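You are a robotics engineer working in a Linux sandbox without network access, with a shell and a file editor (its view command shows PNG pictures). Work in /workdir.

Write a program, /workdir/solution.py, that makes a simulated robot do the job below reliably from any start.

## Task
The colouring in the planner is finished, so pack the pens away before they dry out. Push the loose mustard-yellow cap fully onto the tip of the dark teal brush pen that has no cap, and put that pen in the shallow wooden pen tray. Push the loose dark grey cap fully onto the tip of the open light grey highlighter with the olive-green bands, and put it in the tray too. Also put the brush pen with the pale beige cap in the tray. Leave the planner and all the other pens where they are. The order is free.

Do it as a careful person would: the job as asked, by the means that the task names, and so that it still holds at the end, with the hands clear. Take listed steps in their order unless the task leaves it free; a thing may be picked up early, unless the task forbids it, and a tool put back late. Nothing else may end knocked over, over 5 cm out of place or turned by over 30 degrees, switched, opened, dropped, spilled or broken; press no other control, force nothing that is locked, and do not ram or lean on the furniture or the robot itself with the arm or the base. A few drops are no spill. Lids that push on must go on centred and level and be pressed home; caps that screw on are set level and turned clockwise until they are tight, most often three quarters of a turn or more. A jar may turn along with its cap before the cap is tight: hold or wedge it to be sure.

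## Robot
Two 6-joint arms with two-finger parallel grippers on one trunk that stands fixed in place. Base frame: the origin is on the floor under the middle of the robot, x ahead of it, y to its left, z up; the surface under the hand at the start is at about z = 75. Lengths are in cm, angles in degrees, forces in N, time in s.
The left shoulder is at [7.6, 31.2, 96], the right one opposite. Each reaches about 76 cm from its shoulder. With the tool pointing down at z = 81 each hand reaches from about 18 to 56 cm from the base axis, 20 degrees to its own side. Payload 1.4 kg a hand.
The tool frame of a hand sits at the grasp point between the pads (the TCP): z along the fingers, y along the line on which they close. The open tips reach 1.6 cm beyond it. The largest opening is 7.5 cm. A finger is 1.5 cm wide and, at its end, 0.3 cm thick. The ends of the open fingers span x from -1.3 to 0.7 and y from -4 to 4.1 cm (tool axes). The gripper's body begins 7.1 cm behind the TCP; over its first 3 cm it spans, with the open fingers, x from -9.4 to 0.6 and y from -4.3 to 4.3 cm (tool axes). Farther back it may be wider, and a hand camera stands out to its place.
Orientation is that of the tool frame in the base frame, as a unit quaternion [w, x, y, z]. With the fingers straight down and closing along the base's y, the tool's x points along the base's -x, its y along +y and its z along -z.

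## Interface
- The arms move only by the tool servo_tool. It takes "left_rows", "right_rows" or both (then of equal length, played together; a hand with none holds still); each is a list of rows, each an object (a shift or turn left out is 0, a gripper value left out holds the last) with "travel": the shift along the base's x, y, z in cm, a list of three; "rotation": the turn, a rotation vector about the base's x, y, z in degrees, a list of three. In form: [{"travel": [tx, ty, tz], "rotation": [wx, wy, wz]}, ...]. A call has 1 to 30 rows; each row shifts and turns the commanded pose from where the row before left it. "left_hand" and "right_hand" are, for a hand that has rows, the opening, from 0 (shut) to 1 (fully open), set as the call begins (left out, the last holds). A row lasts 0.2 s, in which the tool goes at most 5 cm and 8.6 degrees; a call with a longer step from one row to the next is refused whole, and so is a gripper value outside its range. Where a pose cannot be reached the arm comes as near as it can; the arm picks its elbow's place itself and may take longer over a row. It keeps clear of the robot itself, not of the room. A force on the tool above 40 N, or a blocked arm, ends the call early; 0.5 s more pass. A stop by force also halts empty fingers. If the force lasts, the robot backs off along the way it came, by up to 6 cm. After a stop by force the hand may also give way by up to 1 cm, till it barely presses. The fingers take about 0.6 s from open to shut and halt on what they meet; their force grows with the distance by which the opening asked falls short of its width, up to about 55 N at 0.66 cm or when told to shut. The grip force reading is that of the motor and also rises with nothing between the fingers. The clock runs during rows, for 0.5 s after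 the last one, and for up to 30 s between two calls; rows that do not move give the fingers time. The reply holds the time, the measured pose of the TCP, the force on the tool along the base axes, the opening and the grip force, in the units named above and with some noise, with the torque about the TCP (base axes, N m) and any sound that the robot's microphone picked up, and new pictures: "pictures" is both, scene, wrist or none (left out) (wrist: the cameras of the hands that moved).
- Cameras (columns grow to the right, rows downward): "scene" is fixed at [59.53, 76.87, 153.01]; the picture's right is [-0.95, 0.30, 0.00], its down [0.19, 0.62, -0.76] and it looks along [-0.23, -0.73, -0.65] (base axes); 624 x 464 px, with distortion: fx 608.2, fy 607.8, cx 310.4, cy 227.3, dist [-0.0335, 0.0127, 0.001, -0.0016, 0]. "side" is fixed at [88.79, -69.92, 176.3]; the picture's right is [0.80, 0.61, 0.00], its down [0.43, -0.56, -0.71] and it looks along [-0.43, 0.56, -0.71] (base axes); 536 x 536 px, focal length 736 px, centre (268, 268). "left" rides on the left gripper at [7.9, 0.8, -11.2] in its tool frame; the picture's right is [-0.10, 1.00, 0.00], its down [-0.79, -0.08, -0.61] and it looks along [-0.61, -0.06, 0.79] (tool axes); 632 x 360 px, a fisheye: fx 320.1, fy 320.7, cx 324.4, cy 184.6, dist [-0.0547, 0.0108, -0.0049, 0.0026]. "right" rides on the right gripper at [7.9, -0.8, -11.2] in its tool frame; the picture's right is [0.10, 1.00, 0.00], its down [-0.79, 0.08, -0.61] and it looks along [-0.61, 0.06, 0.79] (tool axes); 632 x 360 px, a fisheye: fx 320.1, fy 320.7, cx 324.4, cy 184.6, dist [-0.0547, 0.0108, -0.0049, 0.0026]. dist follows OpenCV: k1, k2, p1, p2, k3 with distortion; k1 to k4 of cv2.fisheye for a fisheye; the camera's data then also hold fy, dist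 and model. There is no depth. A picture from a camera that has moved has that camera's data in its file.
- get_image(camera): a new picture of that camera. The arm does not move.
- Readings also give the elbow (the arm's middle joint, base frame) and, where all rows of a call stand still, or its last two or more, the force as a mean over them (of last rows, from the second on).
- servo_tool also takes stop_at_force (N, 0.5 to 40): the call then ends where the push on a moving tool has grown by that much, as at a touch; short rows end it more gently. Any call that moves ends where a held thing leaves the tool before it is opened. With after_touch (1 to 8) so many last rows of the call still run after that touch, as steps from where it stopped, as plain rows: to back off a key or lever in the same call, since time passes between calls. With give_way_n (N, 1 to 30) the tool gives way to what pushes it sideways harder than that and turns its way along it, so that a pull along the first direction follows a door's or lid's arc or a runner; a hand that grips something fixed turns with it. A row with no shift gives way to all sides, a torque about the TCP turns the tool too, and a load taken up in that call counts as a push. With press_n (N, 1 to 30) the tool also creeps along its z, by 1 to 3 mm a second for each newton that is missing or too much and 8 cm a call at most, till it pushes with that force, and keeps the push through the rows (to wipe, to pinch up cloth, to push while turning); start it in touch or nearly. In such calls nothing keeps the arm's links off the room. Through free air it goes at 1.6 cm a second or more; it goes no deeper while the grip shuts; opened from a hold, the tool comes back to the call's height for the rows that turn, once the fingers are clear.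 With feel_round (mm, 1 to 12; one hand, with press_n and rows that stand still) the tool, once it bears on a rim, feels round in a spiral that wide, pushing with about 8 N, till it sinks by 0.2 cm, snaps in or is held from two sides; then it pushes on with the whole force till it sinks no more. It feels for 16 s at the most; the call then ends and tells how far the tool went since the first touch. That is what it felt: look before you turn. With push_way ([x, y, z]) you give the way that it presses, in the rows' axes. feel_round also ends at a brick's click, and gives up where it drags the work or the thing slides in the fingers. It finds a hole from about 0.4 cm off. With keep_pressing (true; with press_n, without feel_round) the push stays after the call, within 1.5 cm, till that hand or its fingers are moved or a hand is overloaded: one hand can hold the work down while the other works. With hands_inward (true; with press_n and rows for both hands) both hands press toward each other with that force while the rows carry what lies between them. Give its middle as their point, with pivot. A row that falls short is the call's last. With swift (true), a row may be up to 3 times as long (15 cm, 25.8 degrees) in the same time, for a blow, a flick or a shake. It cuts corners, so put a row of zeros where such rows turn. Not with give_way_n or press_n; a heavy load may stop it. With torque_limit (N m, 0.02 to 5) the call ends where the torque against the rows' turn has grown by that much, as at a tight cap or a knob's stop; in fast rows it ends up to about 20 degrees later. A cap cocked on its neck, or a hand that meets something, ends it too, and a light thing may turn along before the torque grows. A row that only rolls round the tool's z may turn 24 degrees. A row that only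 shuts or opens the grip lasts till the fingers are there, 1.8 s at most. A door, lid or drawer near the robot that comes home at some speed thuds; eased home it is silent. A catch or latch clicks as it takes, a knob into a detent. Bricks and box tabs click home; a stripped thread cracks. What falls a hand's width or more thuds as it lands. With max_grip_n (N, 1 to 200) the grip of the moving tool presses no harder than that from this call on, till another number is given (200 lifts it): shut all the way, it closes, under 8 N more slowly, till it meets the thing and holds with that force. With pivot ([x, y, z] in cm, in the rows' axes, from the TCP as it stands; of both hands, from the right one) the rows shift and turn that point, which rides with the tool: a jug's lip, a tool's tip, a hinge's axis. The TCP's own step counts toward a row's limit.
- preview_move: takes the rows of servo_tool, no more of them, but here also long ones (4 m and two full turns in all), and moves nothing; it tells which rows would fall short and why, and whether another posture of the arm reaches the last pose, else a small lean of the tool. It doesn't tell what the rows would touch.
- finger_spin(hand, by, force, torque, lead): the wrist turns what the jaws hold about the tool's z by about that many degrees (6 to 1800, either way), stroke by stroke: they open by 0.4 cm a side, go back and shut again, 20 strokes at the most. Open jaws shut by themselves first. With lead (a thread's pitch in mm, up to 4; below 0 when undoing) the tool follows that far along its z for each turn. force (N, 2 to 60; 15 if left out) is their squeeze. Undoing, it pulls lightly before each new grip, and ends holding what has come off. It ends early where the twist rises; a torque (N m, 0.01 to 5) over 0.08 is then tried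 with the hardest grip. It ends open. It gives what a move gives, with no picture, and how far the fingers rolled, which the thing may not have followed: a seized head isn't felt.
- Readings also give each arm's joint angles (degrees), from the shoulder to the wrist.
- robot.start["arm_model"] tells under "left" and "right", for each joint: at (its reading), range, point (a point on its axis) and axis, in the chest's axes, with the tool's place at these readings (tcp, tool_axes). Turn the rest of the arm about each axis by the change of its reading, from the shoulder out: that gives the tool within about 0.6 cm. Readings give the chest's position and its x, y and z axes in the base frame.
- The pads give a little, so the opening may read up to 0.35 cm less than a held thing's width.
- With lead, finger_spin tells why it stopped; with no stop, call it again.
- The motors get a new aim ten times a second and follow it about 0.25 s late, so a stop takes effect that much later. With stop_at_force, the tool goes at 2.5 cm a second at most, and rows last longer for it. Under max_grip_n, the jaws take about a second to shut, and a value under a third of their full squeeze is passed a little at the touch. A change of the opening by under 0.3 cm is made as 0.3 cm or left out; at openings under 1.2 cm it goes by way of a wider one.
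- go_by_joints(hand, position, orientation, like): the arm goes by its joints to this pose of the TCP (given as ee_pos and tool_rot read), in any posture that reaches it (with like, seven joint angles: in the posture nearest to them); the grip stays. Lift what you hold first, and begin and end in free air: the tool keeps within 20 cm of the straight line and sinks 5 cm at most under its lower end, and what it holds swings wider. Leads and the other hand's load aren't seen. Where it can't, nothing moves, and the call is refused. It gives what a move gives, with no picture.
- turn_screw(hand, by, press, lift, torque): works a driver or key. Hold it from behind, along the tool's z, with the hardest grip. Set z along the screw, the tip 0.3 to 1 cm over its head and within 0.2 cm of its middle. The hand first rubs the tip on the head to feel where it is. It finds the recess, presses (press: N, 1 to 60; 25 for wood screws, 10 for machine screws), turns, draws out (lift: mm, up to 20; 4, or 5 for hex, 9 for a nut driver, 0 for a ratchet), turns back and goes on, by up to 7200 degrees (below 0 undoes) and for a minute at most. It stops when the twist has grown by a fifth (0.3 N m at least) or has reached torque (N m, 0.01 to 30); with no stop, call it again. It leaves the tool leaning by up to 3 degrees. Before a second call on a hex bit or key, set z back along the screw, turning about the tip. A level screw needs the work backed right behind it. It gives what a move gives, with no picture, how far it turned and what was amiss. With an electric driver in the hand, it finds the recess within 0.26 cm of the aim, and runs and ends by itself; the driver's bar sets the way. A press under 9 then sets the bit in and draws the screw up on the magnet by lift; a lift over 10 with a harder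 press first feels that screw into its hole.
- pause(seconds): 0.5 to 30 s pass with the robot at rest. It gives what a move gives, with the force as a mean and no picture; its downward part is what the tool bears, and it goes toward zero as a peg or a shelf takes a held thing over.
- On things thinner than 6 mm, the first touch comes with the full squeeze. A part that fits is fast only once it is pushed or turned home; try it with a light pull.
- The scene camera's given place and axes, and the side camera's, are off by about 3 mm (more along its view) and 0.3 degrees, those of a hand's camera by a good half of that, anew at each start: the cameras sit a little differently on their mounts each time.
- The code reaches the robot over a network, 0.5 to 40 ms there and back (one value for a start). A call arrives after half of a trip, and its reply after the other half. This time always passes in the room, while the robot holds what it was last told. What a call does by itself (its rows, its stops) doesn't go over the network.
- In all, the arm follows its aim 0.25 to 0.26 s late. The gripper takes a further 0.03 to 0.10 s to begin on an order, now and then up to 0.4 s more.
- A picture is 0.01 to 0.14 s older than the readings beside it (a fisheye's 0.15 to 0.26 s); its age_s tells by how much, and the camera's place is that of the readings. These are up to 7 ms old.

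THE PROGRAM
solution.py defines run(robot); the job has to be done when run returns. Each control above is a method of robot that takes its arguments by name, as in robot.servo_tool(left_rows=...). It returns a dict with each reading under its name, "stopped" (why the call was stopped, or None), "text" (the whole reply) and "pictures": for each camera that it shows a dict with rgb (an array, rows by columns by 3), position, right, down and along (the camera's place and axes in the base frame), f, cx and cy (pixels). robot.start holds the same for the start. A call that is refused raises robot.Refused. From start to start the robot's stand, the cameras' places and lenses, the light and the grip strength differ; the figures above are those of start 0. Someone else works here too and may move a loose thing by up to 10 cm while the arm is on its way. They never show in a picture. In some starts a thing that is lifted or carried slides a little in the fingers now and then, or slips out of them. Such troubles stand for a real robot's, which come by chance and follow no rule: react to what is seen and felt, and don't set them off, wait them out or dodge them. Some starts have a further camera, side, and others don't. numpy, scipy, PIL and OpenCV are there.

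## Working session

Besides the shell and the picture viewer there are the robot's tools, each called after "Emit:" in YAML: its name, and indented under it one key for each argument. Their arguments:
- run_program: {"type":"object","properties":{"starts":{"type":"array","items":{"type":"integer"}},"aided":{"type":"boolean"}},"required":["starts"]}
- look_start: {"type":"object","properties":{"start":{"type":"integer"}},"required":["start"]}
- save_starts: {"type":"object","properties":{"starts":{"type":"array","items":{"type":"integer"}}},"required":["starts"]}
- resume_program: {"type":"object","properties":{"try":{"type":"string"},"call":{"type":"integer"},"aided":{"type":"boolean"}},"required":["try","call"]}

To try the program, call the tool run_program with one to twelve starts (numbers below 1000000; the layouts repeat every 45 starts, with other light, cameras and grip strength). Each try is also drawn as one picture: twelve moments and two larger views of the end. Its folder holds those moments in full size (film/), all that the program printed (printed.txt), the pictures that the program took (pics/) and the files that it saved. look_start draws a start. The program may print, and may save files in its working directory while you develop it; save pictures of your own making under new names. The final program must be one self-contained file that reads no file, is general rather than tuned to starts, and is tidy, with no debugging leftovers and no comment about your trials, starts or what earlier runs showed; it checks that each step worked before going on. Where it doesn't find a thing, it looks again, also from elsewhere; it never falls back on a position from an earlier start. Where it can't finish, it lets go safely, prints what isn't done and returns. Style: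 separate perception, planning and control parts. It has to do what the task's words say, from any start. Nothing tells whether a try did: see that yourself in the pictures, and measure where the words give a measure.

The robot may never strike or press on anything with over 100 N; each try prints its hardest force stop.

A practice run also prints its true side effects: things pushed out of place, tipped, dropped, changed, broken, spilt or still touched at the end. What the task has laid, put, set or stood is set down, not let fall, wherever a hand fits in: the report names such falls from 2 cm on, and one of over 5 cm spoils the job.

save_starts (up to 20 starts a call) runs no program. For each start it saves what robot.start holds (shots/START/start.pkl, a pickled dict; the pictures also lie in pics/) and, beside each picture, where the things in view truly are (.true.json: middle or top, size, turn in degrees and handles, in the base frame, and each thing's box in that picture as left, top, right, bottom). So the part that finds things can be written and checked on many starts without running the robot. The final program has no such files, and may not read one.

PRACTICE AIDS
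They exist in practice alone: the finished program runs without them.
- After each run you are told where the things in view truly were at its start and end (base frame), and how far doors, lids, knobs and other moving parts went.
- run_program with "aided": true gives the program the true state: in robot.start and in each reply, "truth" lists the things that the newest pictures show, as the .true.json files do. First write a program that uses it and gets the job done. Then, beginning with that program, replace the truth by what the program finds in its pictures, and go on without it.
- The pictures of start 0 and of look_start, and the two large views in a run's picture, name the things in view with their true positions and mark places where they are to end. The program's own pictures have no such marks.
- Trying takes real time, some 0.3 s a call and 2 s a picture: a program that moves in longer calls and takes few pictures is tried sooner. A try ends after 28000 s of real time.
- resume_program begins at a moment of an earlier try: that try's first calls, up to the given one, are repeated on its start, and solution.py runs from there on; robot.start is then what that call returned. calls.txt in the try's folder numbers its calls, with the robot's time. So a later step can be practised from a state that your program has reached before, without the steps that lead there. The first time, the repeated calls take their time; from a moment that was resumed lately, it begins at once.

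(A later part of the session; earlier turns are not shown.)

```bash
cd /workdir; ls; ls src dev; wc -l src/*.py; cat src/a_geometry.py src/b_camera.py
```

```text
dev
old
out
pics
runs
shots
solution.py
src
start0
dev:
arm0.py
base.py
build.sh
bundle1.py
bundle2.py
bundle3.py
bundle4.py
cam.py
dbg.py
dry.py
exp1.py
exp2.py
exp3.py
exp4.py
exp5.py
exp6.py
exp7.py
exp_glide.py
exp_glide2.py
fake.py
lag.py
lag2.py
lag3.py
lag4.py
load.py
mont.py
n.sh
rec.py
reg.py
replay.py
t1.py
t10.py
t11.py
t12.py
t13.py
t14.py
t15.py
t16.py
t17.py
t18.py
t19.py
t2.py
t20.py
t21.py
t22.py
t23.py
t24.py
t3.py
t30.py
t31.py
t32.py
t33.py
t4.py
t40.py
t41.py
t42.py
t43.py
t44.py
t45.py
t46.py
t47.py
t48.py
t5.py
t6.py
t7.py
t8.py
t9.py
tail.py
v1.py
v2.py
v3.py
v4.py
v5.py
v6.py

src:
a_geometry.py
b_camera.py
c_things.py
d_planning.py
e_control.py
f_job.py
  362 src/a_geometry.py
  213 src/b_camera.py
  441 src/c_things.py
  318 src/d_planning.py
  196 src/e_control.py
  409 src/f_job.py
 1939 total
"""Cap the open brush pen and the highlighter, and pack them and the beige-capped pen into the tray.

Lengths are in cm, angles in degrees, forces in N.  The parts, in order:
geometry and models, perception, planning, control, and the job itself.
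"""

import contextlib
import copy
import itertools
from dataclasses import dataclass

import cv2
import numpy as np
from scipy import ndimage
from scipy.spatial.transform import Rotation

# ======================================================================
# Geometry and models
# ======================================================================

TABLE_Z = 75.0
UP = np.array([0.0, 0.0, 1.0])
DOWN = np.array([1e-4, 0.0, -1.0])  # a hair off plumb, so that it has a heading


def norm(v):
    return np.linalg.norm(v, axis=-1)


def unit(v):
    v = np.asarray(v, float)
    return v / norm(v)[..., None]


def dot(a, b):
    return (a * b).sum(-1)


def apply(matrix, v):
    return (matrix @ np.asarray(v, float)[..., None])[..., 0]


def angle_between(a, b):
    return np.degrees(np.arccos(np.clip(dot(unit(a), unit(b)), -1, 1)))


def turn_about(axis, degrees):
    """Rotation matrices about one axis, for any array of angles."""
    cross = np.cross(np.eye(3), axis)
    a = np.radians(degrees)[..., None, None]
    return np.eye(3) + np.sin(a) * cross + (1 - np.cos(a)) * (cross @ cross)


def turn(vector):
    return Rotation.from_rotvec(vector, degrees=True).as_matrix()


def turn_vector(matrix):
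    return Rotation.from_matrix(matrix).as_rotvec(degrees=True)


def direction(heading, rise=0.0):
    h, r = np.broadcast_arrays(np.radians(heading), np.radians(rise))
    return np.stack([np.cos(h) * np.cos(r), np.sin(h) * np.cos(r), np.sin(r)], -1)


def heading_of(v):
    return np.degrees(np.arctan2(v[..., 1], v[..., 0]))


def hand_axes(way, roll=0.0, lean=0.0):
    """Tool axes with the camera toward `way` and the fingers down, then rolled
    about that way and leant away from the camera's side."""
    way = unit(way)
    across = unit(np.cross(way, UP))
    upright = np.stack([way, across, np.cross(way, across)], -1)
    return upright @ turn_about([1, 0, 0], roll) @ turn_about([0, 1, 0], lean)


def grid(*axes):
    """All combinations of the given values, as flat arrays."""
    return [a.ravel() for a in np.meshgrid(*[np.asarray(a, float) for a in axes], indexing="ij")]


class Kinematics:
    """One arm's chain.  `error` holds what calibration finds: six joint offsets,
    a shift and a tilt of the arm's foot, and a shift of the lens on the hand."""

    READINGS = [0, 1, 3, 4, 5, 6]
    STIFFNESS = np.array([80.0, 80.0, 80.0, 10.0, 10.0, 10.0])  # N m / rad
    USUAL_ERROR = np.array([0, 0, 0.4, 0, 0, 0, 0, 0, -0.14, 0, -0.86, 0, 0, 0])

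    def __init__(self, start, side):
        model = start["arm_model"][side]
        chest, origin = np.array(start["chest axes"]).T, np.array(start["chest position"])
        self.side = side
        self.error = self.USUAL_ERROR.copy()
        self.rest = np.array(model["at"])[self.READINGS]
        self.points = np.array(model["point"])[self.READINGS] @ chest.T + origin
        self.axes = unit(np.array(model["axis"])[self.READINGS] @ chest.T)
        self.tcp = chest @ np.array(model["tcp"]) + origin
        self.tool = Rotation.from_matrix(chest @ np.array(model["tool_axes"]).T).as_matrix()

        tcp, tool, joints, axes = self.chain(np.array([0.0, 0.0, 90.0, 90.0, 90.0, 0.0]))
        upper, fore = joints[2] - joints[1], joints[3] - joints[2]
        self.foot = np.array([joints[0, 0], joints[0, 1], joints[1, 2]])
        self.shoulder = joints[1, 0] - joints[0, 0]
        self.lengths = np.hypot(upper[0], upper[2]), np.hypot(fore[0], fore[2]), joints[3, 2] - joints[4, 2]
        self.straight = np.degrees(np.arctan2(fore[2], fore[0]))
        self.wrist = tool.T @ (np.array([joints[5, 0], joints[5, 1], joints[4, 2]]) - tcp)
        self.signs = np.sign([axes[0, 2], axes[4, 0], axes[5, 2]])
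        self.low, self.high = np.array(model["range"], float)[self.READINGS].T
        self.high[0] = 85
        self.low[2], self.high[2] = self.straight + 15, 160
        self.low[4], self.high[4] = self.low[4] + 15, self.high[4] - 15

    def chain(self, q):
        """TCP, tool axes, joint points and joint axes, as the motors read them."""
        axes_now, shift = np.broadcast_to(np.eye(3), q.shape[:-1] + (3, 3)), 0.0
        points, axes = [], []
        for i, (point, axis) in enumerate(zip(self.points, self.axes)):
            points.append(axes_now @ point + shift)
            axes.append(axes_now @ axis)
            axes_now = axes_now @ turn_about(axis, q[..., i] - self.rest[i])
            shift = points[-1] - axes_now @ point
        return axes_now @ self.tcp + shift, axes_now @ self.tool, np.stack(points, -2), np.stack(axes, -2)

    def read_joints(self, tcp, tool):
        """Joint angles for a pose as the motors read it."""
        upper, fore, link = self.lengths
        wrist = tcp + tool @ self.wrist - self.foot
        azimuth = heading_of(wrist)
        out, across = direction(azimuth), direction(azimuth + 90)
        x, z = tool[..., 0], tool[..., 2]
        sway = np.arcsin(np.clip(dot(z, across), -1, 1))
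        pitch = np.arctan2(dot(z, out), z[..., 2]) % (2 * np.pi)
        home = np.cos(pitch)[..., None] * out - np.sin(pitch)[..., None] * UP
        spin = np.arctan2(-dot(np.cross(home, x), z), dot(home, x))
        reach = norm(wrist[..., :2]) - link * np.sin(pitch) - self.shoulder
        height = wrist[..., 2] - link * np.cos(pitch)
        bend = np.arccos(np.clip((reach**2 + height**2 - upper**2 - fore**2) / (2 * upper * fore), -1, 1))
        lift = np.degrees(np.arctan2(reach, height) - np.arctan2(fore * np.sin(bend), upper + fore * np.cos(bend)))
        elbow = np.degrees(bend) + self.straight
        return np.stack([self.signs[0] * azimuth, lift, elbow, np.degrees(pitch) - lift - elbow,
                         90 + self.signs[1] * np.degrees(sway), self.signs[2] * np.degrees(spin)], -1)

    def sag(self, q):
        """How far the joints yield to the arm's own weight, unseen by the motors."""
        upper, fore, pitch = np.moveaxis(np.radians(np.cumsum(q[..., 1:4], -1) - [0, self.straight, 0]), -1, 0)
        none = np.zeros_like(fore)
        return np.stack([none, 0.47 * np.sin(upper), 0.3 * np.sin(fore), 0.63 * np.sin(pitch),
                         -0.27 * np.cos(np.radians(q[..., 4])) * np.cos(pitch), none], -1)

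    def pose(self, q, error=None):
        """True TCP and tool axes at these joint readings."""
        error = self.error if error is None else error
        tcp, tool, _, _ = self.chain(q + error[:6] + self.sag(q))
        tilt = turn([error[9], error[10], 0.0])
        return self.foot + error[6:9] + (tcp - self.foot) @ tilt.T, tilt @ tool

    def joints(self, tcp, tool):
        """Joint readings that truly put the tool there."""
        tilt = turn([self.error[9], self.error[10], 0.0])
        tcp = self.foot + (np.asarray(tcp, float) - self.foot - self.error[6:9]) @ tilt
        q = self.read_joints(tcp, tilt.T @ tool) - self.error[:6]
        return q - self.sag(q - self.sag(q))

    def margin(self, q):
        """Degrees left to the nearest joint limit or stretched posture; below 0 out of reach."""
        bent = np.minimum(q[..., 2], q[..., 2] + self.error[2]) - self.low[2]
        return np.minimum(np.minimum(q - self.low, self.high - q).min(-1), bent)

    def strain(self, q, force, at):
        """How far beyond q the soft joints must be aimed to exert this force at that point."""
        _, _, points, axes = self.chain(q)
        torque = dot(np.cross(axes, (at[..., None, :] - points) / 100), force[..., None, :])
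        return np.degrees(torque / self.STIFFNESS)

    def body(self, q):
        """Centres of the balls (radii: BODY_RADII) that enclose the hand and the arm."""
        tcp, tool = self.pose(q)
        _, _, points, axes = self.chain(q + self.error[:6])
        points = points + self.error[6:9]
        hand = tcp[..., None, :] + HAND_BALLS[:, :3] @ np.swapaxes(tool, -1, -2)
        motor = hand[..., -1, :] + 6.0 * self.signs[1] * axes[..., 4, :]
        links = [points[..., end, :] + share * (points[..., end - 1, :] - points[..., end, :])
                 for end in (3, 2) for share in np.linspace(0, 0.8, 5)]
        return np.concatenate([hand, np.stack([motor] + links, -2)], -2)


# Balls round the hand in tool axes (x, y, z, radius): fingers, palm, camera, wrist.
HAND_BALLS = np.array([
    [0.0, 0, 0.7, 0.9], [-0.9, 0, -1.6, 1.9], [-1.7, 0, -4.6, 3.1],
    [-1.5, 2.5, -8.2, 2.8], [-1.5, -2.5, -8.2, 2.8], [-7.3, 2.5, -8.2, 2.8], [-7.3, -2.5, -8.2, 2.8],
    [9.4, 0, -12.2, 2.4], [4.0, 0, -13.3, 1.6], [-4.4, 0, -12.5, 3.4], [-4.4, 0, -16.6, 3.4]])
FINGER_BALLS = 3
BODY_RADII = np.r_[HAND_BALLS[:, 3], 4.0, 4.8, 4.0, 4.0, 4.0, 4.0, 5.0, 4.4, 4.4, 4.4, 4.4]
PLATFORM = np.array([[-10.0, -43.3, 79.8], [16.4, 43.3, 85.9]])


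@dataclass(eq=False)
class Kind:
    """How a pen or cap looks, by the distance back from its front (the tip, the mouth, or a capped pen's cap).

    grip:    where the pads hold it best
    outline: (from, to, radius at each, +1 where it is bluer than wood, -1 where yellower)
    steps:   (place, radius, sign of the change in blueness going back, whether it is an end)
    colours: (from, to, colour)
    darkness: how much being darker than wood counts as being bluer
    """

    name: str
    length: float
    radius: float
    grip: float
    outline: tuple
    steps: tuple
    colours: tuple
    darkness: float = 0.0

    def under(self, cap, depth, name):
        """This pen with the cap pushed `depth` onto it."""
        shift = cap.length - depth
        outline = [(cap.length - b, cap.length - a, rb, ra, sign) for a, b, ra, rb, sign in cap.outline]
        outline += [(a + shift, b + shift, *rest) for a, b, *rest in self.outline if a > depth]
        steps = [(cap.length - s, r, -sign, end) for s, r, sign, end in cap.steps if s > 0]
        steps += [(s + shift, *rest) for s, *rest in self.steps if s > depth + 0.4]
        colours = [(a + shift, b + shift, colour) for a, b, colour in self.colours if a > depth]
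        colours += [(cap.length - b, cap.length - a, colour) for a, b, colour in cap.colours if a > 0]
        length = self.length + shift
        return Kind(name, length, self.radius, 0.42 * length, tuple(outline), tuple(steps), tuple(colours), cap.darkness / 2)


BRUSH_PEN = Kind(
    "open brush pen", 17.9, 0.5, 4.9,
    ((1.15, 2.2, 0.23, 0.41, 1), (2.3, 3.7, 0.42, 0.42, 1), (3.95, 14.4, 0.5, 0.5, 1), (14.5, 17.6, 0.5, 0.42, 1)),
    ((0.95, 0.2, 1, False), (17.9, 0.42, -1, True)),
    ((7.0, 11.0, "teal"), (15.0, 17.4, "teal"), (1.9, 3.6, "teal"), (-1.6, -0.4, "wood"), (-0.2, 0.5, "warm"),
     (18.6, 19.0, "warm")))
MUSTARD_CAP = Kind(
    "mustard cap", 4.8, 0.61, 4.0,
    ((0.2, 1.5, 0.65, 0.65, 1), (1.95, 4.55, 0.65, 0.63, -1)),
    ((0.0, 0.62, 1, True), (1.7, 0.62, -1, False), (4.8, 0.6, 1, True)),
    ((0.45, 1.25, "teal"), (2.3, 4.3, "mustard"), (-1.5, -0.7, "warm"), (5.5, 6.0, "warm")))
BEIGE_CAP = Kind(
    "beige cap", 4.8, 0.61, 4.0, MUSTARD_CAP.outline[:1], MUSTARD_CAP.steps[:2],
    ((0.45, 1.25, "teal"), (2.4, 4.2, "beige")))
HIGHLIGHTER = Kind(
    "open highlighter", 12.4, 0.55, 4.3,
    ((0.75, 1.55, 0.3, 0.43, 1), (1.65, 2.3, 0.45, 0.45, 1), (5.3, 11.9, 0.55, 0.55, 1)),
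    ((0.5, 0.25, 1, False), (2.7, 0.55, -1, False), (3.22, 0.55, 1, False), (3.63, 0.55, -1, False),
     (4.15, 0.55, 1, False), (4.56, 0.55, -1, False), (5.08, 0.55, 1, False), (12.4, 0.3, -1, True)),
    ((5.5, 11.8, "light"), (2.8, 5.0, "banded"), (1.1, 2.3, "light"), (-1.3, -0.4, "warm"), (13.1, 13.6, "warm")))
GREY_CAP = Kind(
    "grey cap", 3.6, 0.55, 2.75,
    ((0.2, 2.45, 0.55, 0.55, 1), (3.2, 3.45, 0.55, 0.55, 1)),
    ((0.0, 0.55, 1, True), (3.6, 0.5, -1, True)),
    ((0.5, 3.2, "dark"), (-1.6, -0.9, "warm"), (4.5, 5.2, "warm")), 0.45)


class Pair:
    """An open pen, its cap, how deep the tip goes in, and the two as one."""

    def __init__(self, pen, cap, depth, name):
        self.pen, self.cap, self.depth = pen, cap, depth
        self.capped = pen.under(cap, depth, name)


PAIRS = (Pair(HIGHLIGHTER, GREY_CAP, 2.4, "capped highlighter"), Pair(BRUSH_PEN, MUSTARD_CAP, 3.8, "capped brush pen"))
BEIGE_PEN = BRUSH_PEN.under(BEIGE_CAP, 3.8, "beige-capped pen")


@dataclass
class Rod:
    """A pen or cap in place: its front, and the way that the front points.  Both may be arrays of places."""

    kind: Kind
    front: np.ndarray
    way: np.ndarray

    def at(self, back):
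        return self.front - np.asarray(back, float)[..., None] * self.way

    def along(self, back):
        return self.front[..., None, :] - np.asarray(back, float)[:, None] * self.way[..., None, :]

    def spine(self, count=7):
        return self.along(np.linspace(0, self.kind.length, count))

    @property
    def middle(self):
        return self.at(self.kind.length / 2)

    @property
    def standing(self):
        return np.all(self.way[..., 2] < -0.9)

    @property
    def as_array(self):
        return Rod(self.kind, self.front[None], self.way[None])

    @property
    def pad_place(self):
        """For a rod in tool axes: how far behind its front the pads hold it."""
        return (self.front - UP) @ self.way

    @property
    def centred(self):
        """For a rod in tool axes: its place once the pads have closed on it."""
        way = unit(self.way * [1, 0, 1])
        return Rod(self.kind, self.at(self.pad_place) * [1, 0, 1] + self.pad_place * way, way)

    def pick(self, index):
        return Rod(self.kind, self.front[index], self.way[index])

    def distance(self, points):
        """The level distance from the rod's surface to each point."""
        offset, run = (points - self.front)[..., :2], -self.kind.length * self.way[:2]
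        share = np.clip(offset @ run / (run @ run + 1e-9), 0, 1)
        return norm(offset - share[..., None] * run) - self.kind.radius

    def in_hand(self, tcp, tool):
        return Rod(self.kind, (self.front - tcp) @ tool, self.way @ tool)

    def carried(self, tcp, tool):
        return Rod(self.kind, tcp + apply(tool, self.front), apply(tool, self.way))


@dataclass
class Tray:
    """The pen tray: its middle on the table, the heading along which pens lie in it,
    and how far to the left of its middle the row of pens begins that lay in it already."""

    middle: np.ndarray
    heading: float
    edge: float = 0.0

    INNER = np.array([9.9, 12.0])
    WALL = 0.5
    FLOOR_Z = TABLE_Z + 0.5
    RIM_Z = TABLE_Z + 1.6

    @property
    def axes(self):
        return direction([self.heading, self.heading + 90])

    @property
    def frame(self):
        return np.r_[self.middle, TABLE_Z], turn_about(UP, np.float64(self.heading))

    def local(self, points):
        return (points[..., :2] - self.middle) @ self.axes[:, :2].T

    def point(self, along, across, z):
        return np.r_[self.middle, z] + np.stack(np.broadcast_arrays(along, across), -1) @ self.axes

    def inside(self, points):
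        """How far within the walls the points are; below 0 outside."""
        return (self.INNER - np.abs(self.local(points))).min(-1)

    def taken(self, points):
        return (self.inside(points) > -self.WALL) & (self.local(points)[..., 1] > self.edge - 0.3)


# ======================================================================
# Perception: pictures and calibration
# ======================================================================

FINGER_HULLS = (
    np.array([[0.75, 0, 1.6], [-0.7, 0, 1.6], [0.75, 0.25, 1.5], [0.8, 0.65, -1.4], [-2.8, 0, -1.4], [0.8, 0, -1.4]]),
    np.array([[0.8, 0, -1.4], [0.8, 0.65, -1.4], [-2.8, 0, -1.4], [1.0, 2.3, -5.4], [0.9, 2.4, -7.1], [-5.5, 0, -7.1],
              [0.9, 0, -7.1]]),
)
PALM_HULL = np.array([[x, y, z] for x, z in ((0.8, -6.3), (0.8, -10.0)) for y in np.linspace(-4.6, 4.6, 7)])


class View:
    """A hand camera's picture, placed by the calibrated arm.  `tints` holds each pixel's blueness, greenness
    and lightness as logarithms relative to the table's wood; `clear` marks the pixels that show no robot."""

    def __init__(self, picture, kin, q, opening):
        self.rgb, self.kin, self.q, self.opening = picture["rgb"], kin, q, opening
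        self.lens = np.array([[picture["f"], 0, picture["cx"]], [0, picture.get("fy", picture["f"]), picture["cy"]],
                              [0, 0, 1.0]])
        self.dist = np.array(picture["dist"], float)
        tcp, tool, _, _ = kin.chain(q)
        axes = Rotation.from_matrix(np.array([picture["right"], picture["down"], picture["along"]]).T).as_matrix()
        self.mount = tool.T @ (np.array(picture["position"]) - tcp), tool.T @ axes
        self.place()
        rows, columns = np.indices(self.rgb.shape[:2])
        self.clear = (np.hypot(columns - picture["cx"], rows - picture["cy"]) < 0.97 * picture["f"]).astype(np.uint8)
        self.hide_fingers(self.tcp, self.tool, opening, 4)
        self.hide(self.tcp + PALM_HULL @ self.tool.T, 8)

        level = np.log(cv2.GaussianBlur(self.rgb.astype(np.float32), (0, 0), 0.7) + 12)
        tints = np.dstack([level[..., 2] - level[..., 0], level[..., 1] - level[..., 0], level[..., 1]])
        shown = tints[self.clear > 0]
        self.tints = tints - np.median(shown[shown[:, 0] < np.percentile(shown[:, 0], 15) + 0.2], 0)

    def pose_with(self, error):
        tcp, tool = self.kin.pose(self.q, error)
        return tcp + tool @ (self.mount[0] + error[11:14]), tool @ self.mount[1]

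    def place(self):
        self.tcp, self.tool = self.kin.pose(self.q)
        self.eye, self.axes = self.pose_with(self.kin.error)

    def hide(self, points, margin):
        """Mark the outline of these points as showing nothing of the table."""
        hull = cv2.convexHull(np.round(self.project(points)).astype(np.int32))
        cv2.fillConvexPoly(self.clear, hull, 0)
        cv2.polylines(self.clear, [hull], True, 0, 2 * margin)

    def hide_fingers(self, tcp, tool, opening, margin):
        for sign in (-1, 1):
            for hull in FINGER_HULLS:
                self.hide(tcp + ((hull + [0, opening / 2, 0]) * [1, sign, 1]) @ tool.T, margin)

    def hide_balls(self, centres, radii):
        ring = direction(np.arange(0, 360, 30))
        for centre, radius in zip(centres, radii):
            if angle_between(centre - self.eye, self.axes[:, 2]) < 75:
                self.hide(centre + radius * ring @ hand_axes(centre - self.eye)[:, [1, 2, 0]].T, 1)

    def project(self, points):
        local = (points - self.eye) @ self.axes
        radius = np.hypot(local[..., 0], local[..., 1]) + 1e-9
        angle = np.minimum(np.arctan2(radius, local[..., 2]), 1.5)
        scale = angle * np.polyval(np.r_[self.dist[::-1], 1], angle * angle) / radius
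        return local[..., :2] * scale[..., None] * np.diag(self.lens)[:2] + self.lens[:2, 2]

    def sample(self, image, pixels):
        """Values of a picture-sized array at any array of pixel places."""
        count = pixels.size // 2
        places = np.resize(pixels.astype(np.float32), (count // 1024 + 1, 1024, 2))
        values = cv2.remap(image, places, None, cv2.INTER_LINEAR)
        return values.reshape((-1,) + image.shape[2:])[:count].reshape(pixels.shape[:-1] + image.shape[2:])

    def sees(self, pixels):
        return self.sample(self.clear * np.uint8(255), pixels) == 255

    def coarseness(self, points):
        """Roughly the cm that a pixel spans on a level surface at these points."""
        ray = points - self.eye
        return norm(ray) / self.lens[0, 0] * np.sqrt(norm(ray) / np.abs(ray[..., 2]))


class Plan:
    """A raster over the table: rows run along x, columns along y."""

    def __init__(self, step, low=(12.0, -52.0), high=(80.0, 52.0)):
        self.step, self.low = step, np.array(low)
        self.xy = np.stack(np.meshgrid(*[np.arange(a, b, step) for a, b in zip(low, high)], indexing="ij"), -1)
        self.shape = self.xy.shape[:2]

    def points(self, z):
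        return np.dstack([self.xy, np.full(self.shape, z)])

    def lookup(self, raster, points):
        cell = np.clip(np.round((points[..., :2] - self.low) / self.step).astype(int), 0, np.array(self.shape) - 1)
        return raster[cell[..., 0], cell[..., 1]]


PATCH = 14


def grain(view, plan):
    """The view laid onto the table with only its fine texture left, and how coarse it is at each whole patch."""
    points = plan.points(TABLE_Z)
    pixels = view.project(points)
    grey = view.sample(cv2.GaussianBlur(np.log(view.rgb.mean(2, dtype=np.float32) + 10), (0, 0), 0.7), pixels)
    texture = cv2.GaussianBlur(grey, (0, 0), 0.9) - cv2.GaussianBlur(grey, (0, 0), 5)
    whole = cv2.erode(view.sees(pixels).astype(np.uint8), np.ones((2 * PATCH + 5,) * 2)) > 0
    return texture, np.where(whole, view.coarseness(points), np.inf)


def match_patch(patch, texture, cell, reach):
    """Shift in cells at which the patch recurs near `cell`, and how sharply, or None."""
    span = PATCH + reach
    score = cv2.matchTemplate(texture[cell[0] - span:cell[0] + span + 1, cell[1] - span:cell[1] + span + 1], patch,
                              cv2.TM_CCOEFF_NORMED)
    i, j = np.unravel_index(score.argmax(), score.shape)
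    if score[i, j] < 0.55 or min(i, j) == 0 or max(i, j) == 2 * reach:
        return None
    s = score[i - 1:i + 2, j - 1:j + 2].astype(float)
    mixed = (s[2, 0] + s[0, 2] - s[2, 2] - s[0, 0]) / 4
    bend = np.array([[2 * s[1, 1] - s[0, 1] - s[2, 1], mixed], [mixed, 2 * s[1, 1] - s[1, 0] - s[1, 2]]])
    if np.linalg.eigvalsh(bend)[0] < 1e-3:
        return None
    fine = np.linalg.solve(bend, [(s[2, 1] - s[0, 1]) / 2, (s[1, 2] - s[1, 0]) / 2])
    return np.array([i, j]) - reach + np.clip(fine, -1, 1), bend


def match_views(views, step, reach):
    """Places on the table that two views share: both views' numbers and rays, and a weight for their gap."""
    plan = Plan(step)
    textures, coarse = zip(*[grain(view, plan) for view in views])
    coarse, span, matches = np.array(coarse), PATCH + reach, []
    for cell in np.transpose(grid(*[np.arange(span, n - span, 2.1 / step) for n in plan.shape])).astype(int):
        here = coarse[:, cell[0], cell[1]]
        first, *others = np.argsort(here)[:6]
        patch = textures[first][cell[0] - PATCH:cell[0] + PATCH + 1, cell[1] - PATCH:cell[1] + PATCH + 1]
        point = np.r_[plan.xy[cell[0], cell[1]], TABLE_Z]
        for other in others:
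            found = match_patch(patch, textures[other], cell, reach) if here[other] < 0.22 else None
            if found is None:
                continue
            pair = (views[first], point), (views[other], point + np.r_[found[0] * step, 0])
            rays = [unit(at - view.eye) for view, at in pair]
            parallax = (rays[0] / rays[0][2] - rays[1] / rays[1][2])[:2]
            height = 0.03 if patch.std() < 0.035 else 1.0
            spread = (step / 3) ** 2 * (0.04 * np.linalg.inv(found[1]) + np.eye(2))
            weight = np.linalg.cholesky(np.linalg.inv(spread + height**2 * np.outer(parallax, parallax))).T
            matches.append(([first, other], [ray @ view.axes for ray, (view, _) in zip(rays, pair)], weight))
    return [np.array(column) for column in zip(*matches)]


ERROR_SPREAD = np.array([1, 0.35, 0.35, 3, 3, 3.5, 2, 2, 0.3, 0.18, 0.18, 0.14, 0.12, 0.14])
PLAY_SPREAD = np.array([0.12, 0.12, 0.15, 0.07, 0.1, 0.06])


def adjust(views, step, reach, tolerance):
    """Refit the arms' errors, and a little play for each view, so that the views agree about the table.
    Gives the number of places on which they do."""
    matches = match_views(views, step, reach)
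    if not matches:
        return 0
    numbers, rays, weights = matches
    kins = list(dict.fromkeys(view.kin for view in views))
    spread = np.r_[np.tile(ERROR_SPREAD, len(kins)), np.tile(PLAY_SPREAD, len(views))]
    usual = np.r_[np.tile(Kinematics.USUAL_ERROR, len(kins)), np.zeros(6 * len(views))]
    state = np.r_[np.concatenate([kin.error for kin in kins]), np.zeros(6 * len(views))]
    size = len(ERROR_SPREAD)
    for _ in range(8):
        change = np.zeros((len(views), 6, len(state)))
        for n, view in enumerate(views):
            own, play = kins.index(view.kin) * size, len(kins) * size + 6 * n
            view.kin.error = state[own:own + size].copy()
            view.place()
            for k, nudge in enumerate(0.01 * np.eye(size)):
                eye, axes = view.pose_with(view.kin.error + nudge)
                change[n, :, own + k] = np.r_[turn_vector(axes @ view.axes.T), eye - view.eye] / 0.01
            change[n, :, play:play + 6] = np.eye(6)
            view.axes, view.eye = turn(state[play:play + 3]) @ view.axes, view.eye + state[play + 3:play + 6]
        eyes = np.array([view.eye for view in views])[numbers]
        ways = apply(np.array([view.axes for view in views])[numbers], rays)
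        ways *= ((TABLE_Z - eyes[..., 2]) / ways[..., 2])[..., None]
        gaps = apply(weights, ((eyes + ways)[:, 0] - (eyes + ways)[:, 1])[:, :2])
        flatten = (np.eye(3) - (ways / ways[..., 2:])[..., None] * UP)[..., :2, :]
        swing = np.radians(np.cross(ways[..., None, :], np.eye(3)))
        slopes = weights[:, None] @ np.concatenate([flatten @ swing, flatten], -1)
        trust = 0.5 / np.hypot(1, norm(gaps) / tolerance)
        slope = (slopes[:, 0] @ change[numbers[:, 0]] - slopes[:, 1] @ change[numbers[:, 1]]) * trust[:, None, None]
        slope = slope.reshape(-1, len(state))
        state -= np.linalg.solve(slope.T @ slope + np.diag(spread**-2),
                                 slope.T @ (gaps * trust[:, None]).ravel() + (state - usual) / spread**2)
    return int((norm(gaps) < 1.5).sum())


def calibrate(views):
    """Find both arms' errors from views of the table; each arm's first three must be alike in attitude."""
    kins = list(dict.fromkeys(view.kin for view in views))
    for kin in kins:
        adjust([view for view in views if view.kin is kin][:3], 0.25, 10, 4)
    for view in views:
        view.place()
    adjust(views, 0.25, 14, 3)
    adjust(views, 0.15, 6, 1.5)
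    agreed = adjust(views, 0.15, 3, 1)
    drift = np.mean([view.tcp - view.kin.chain(view.q)[0] for view in views], 0) * [1, 1, 0]
    for kin in kins:
        kin.error[6:9] -= drift
    for view in views:
        view.tcp, view.eye = view.tcp - drift, view.eye - drift
    return agreed
```

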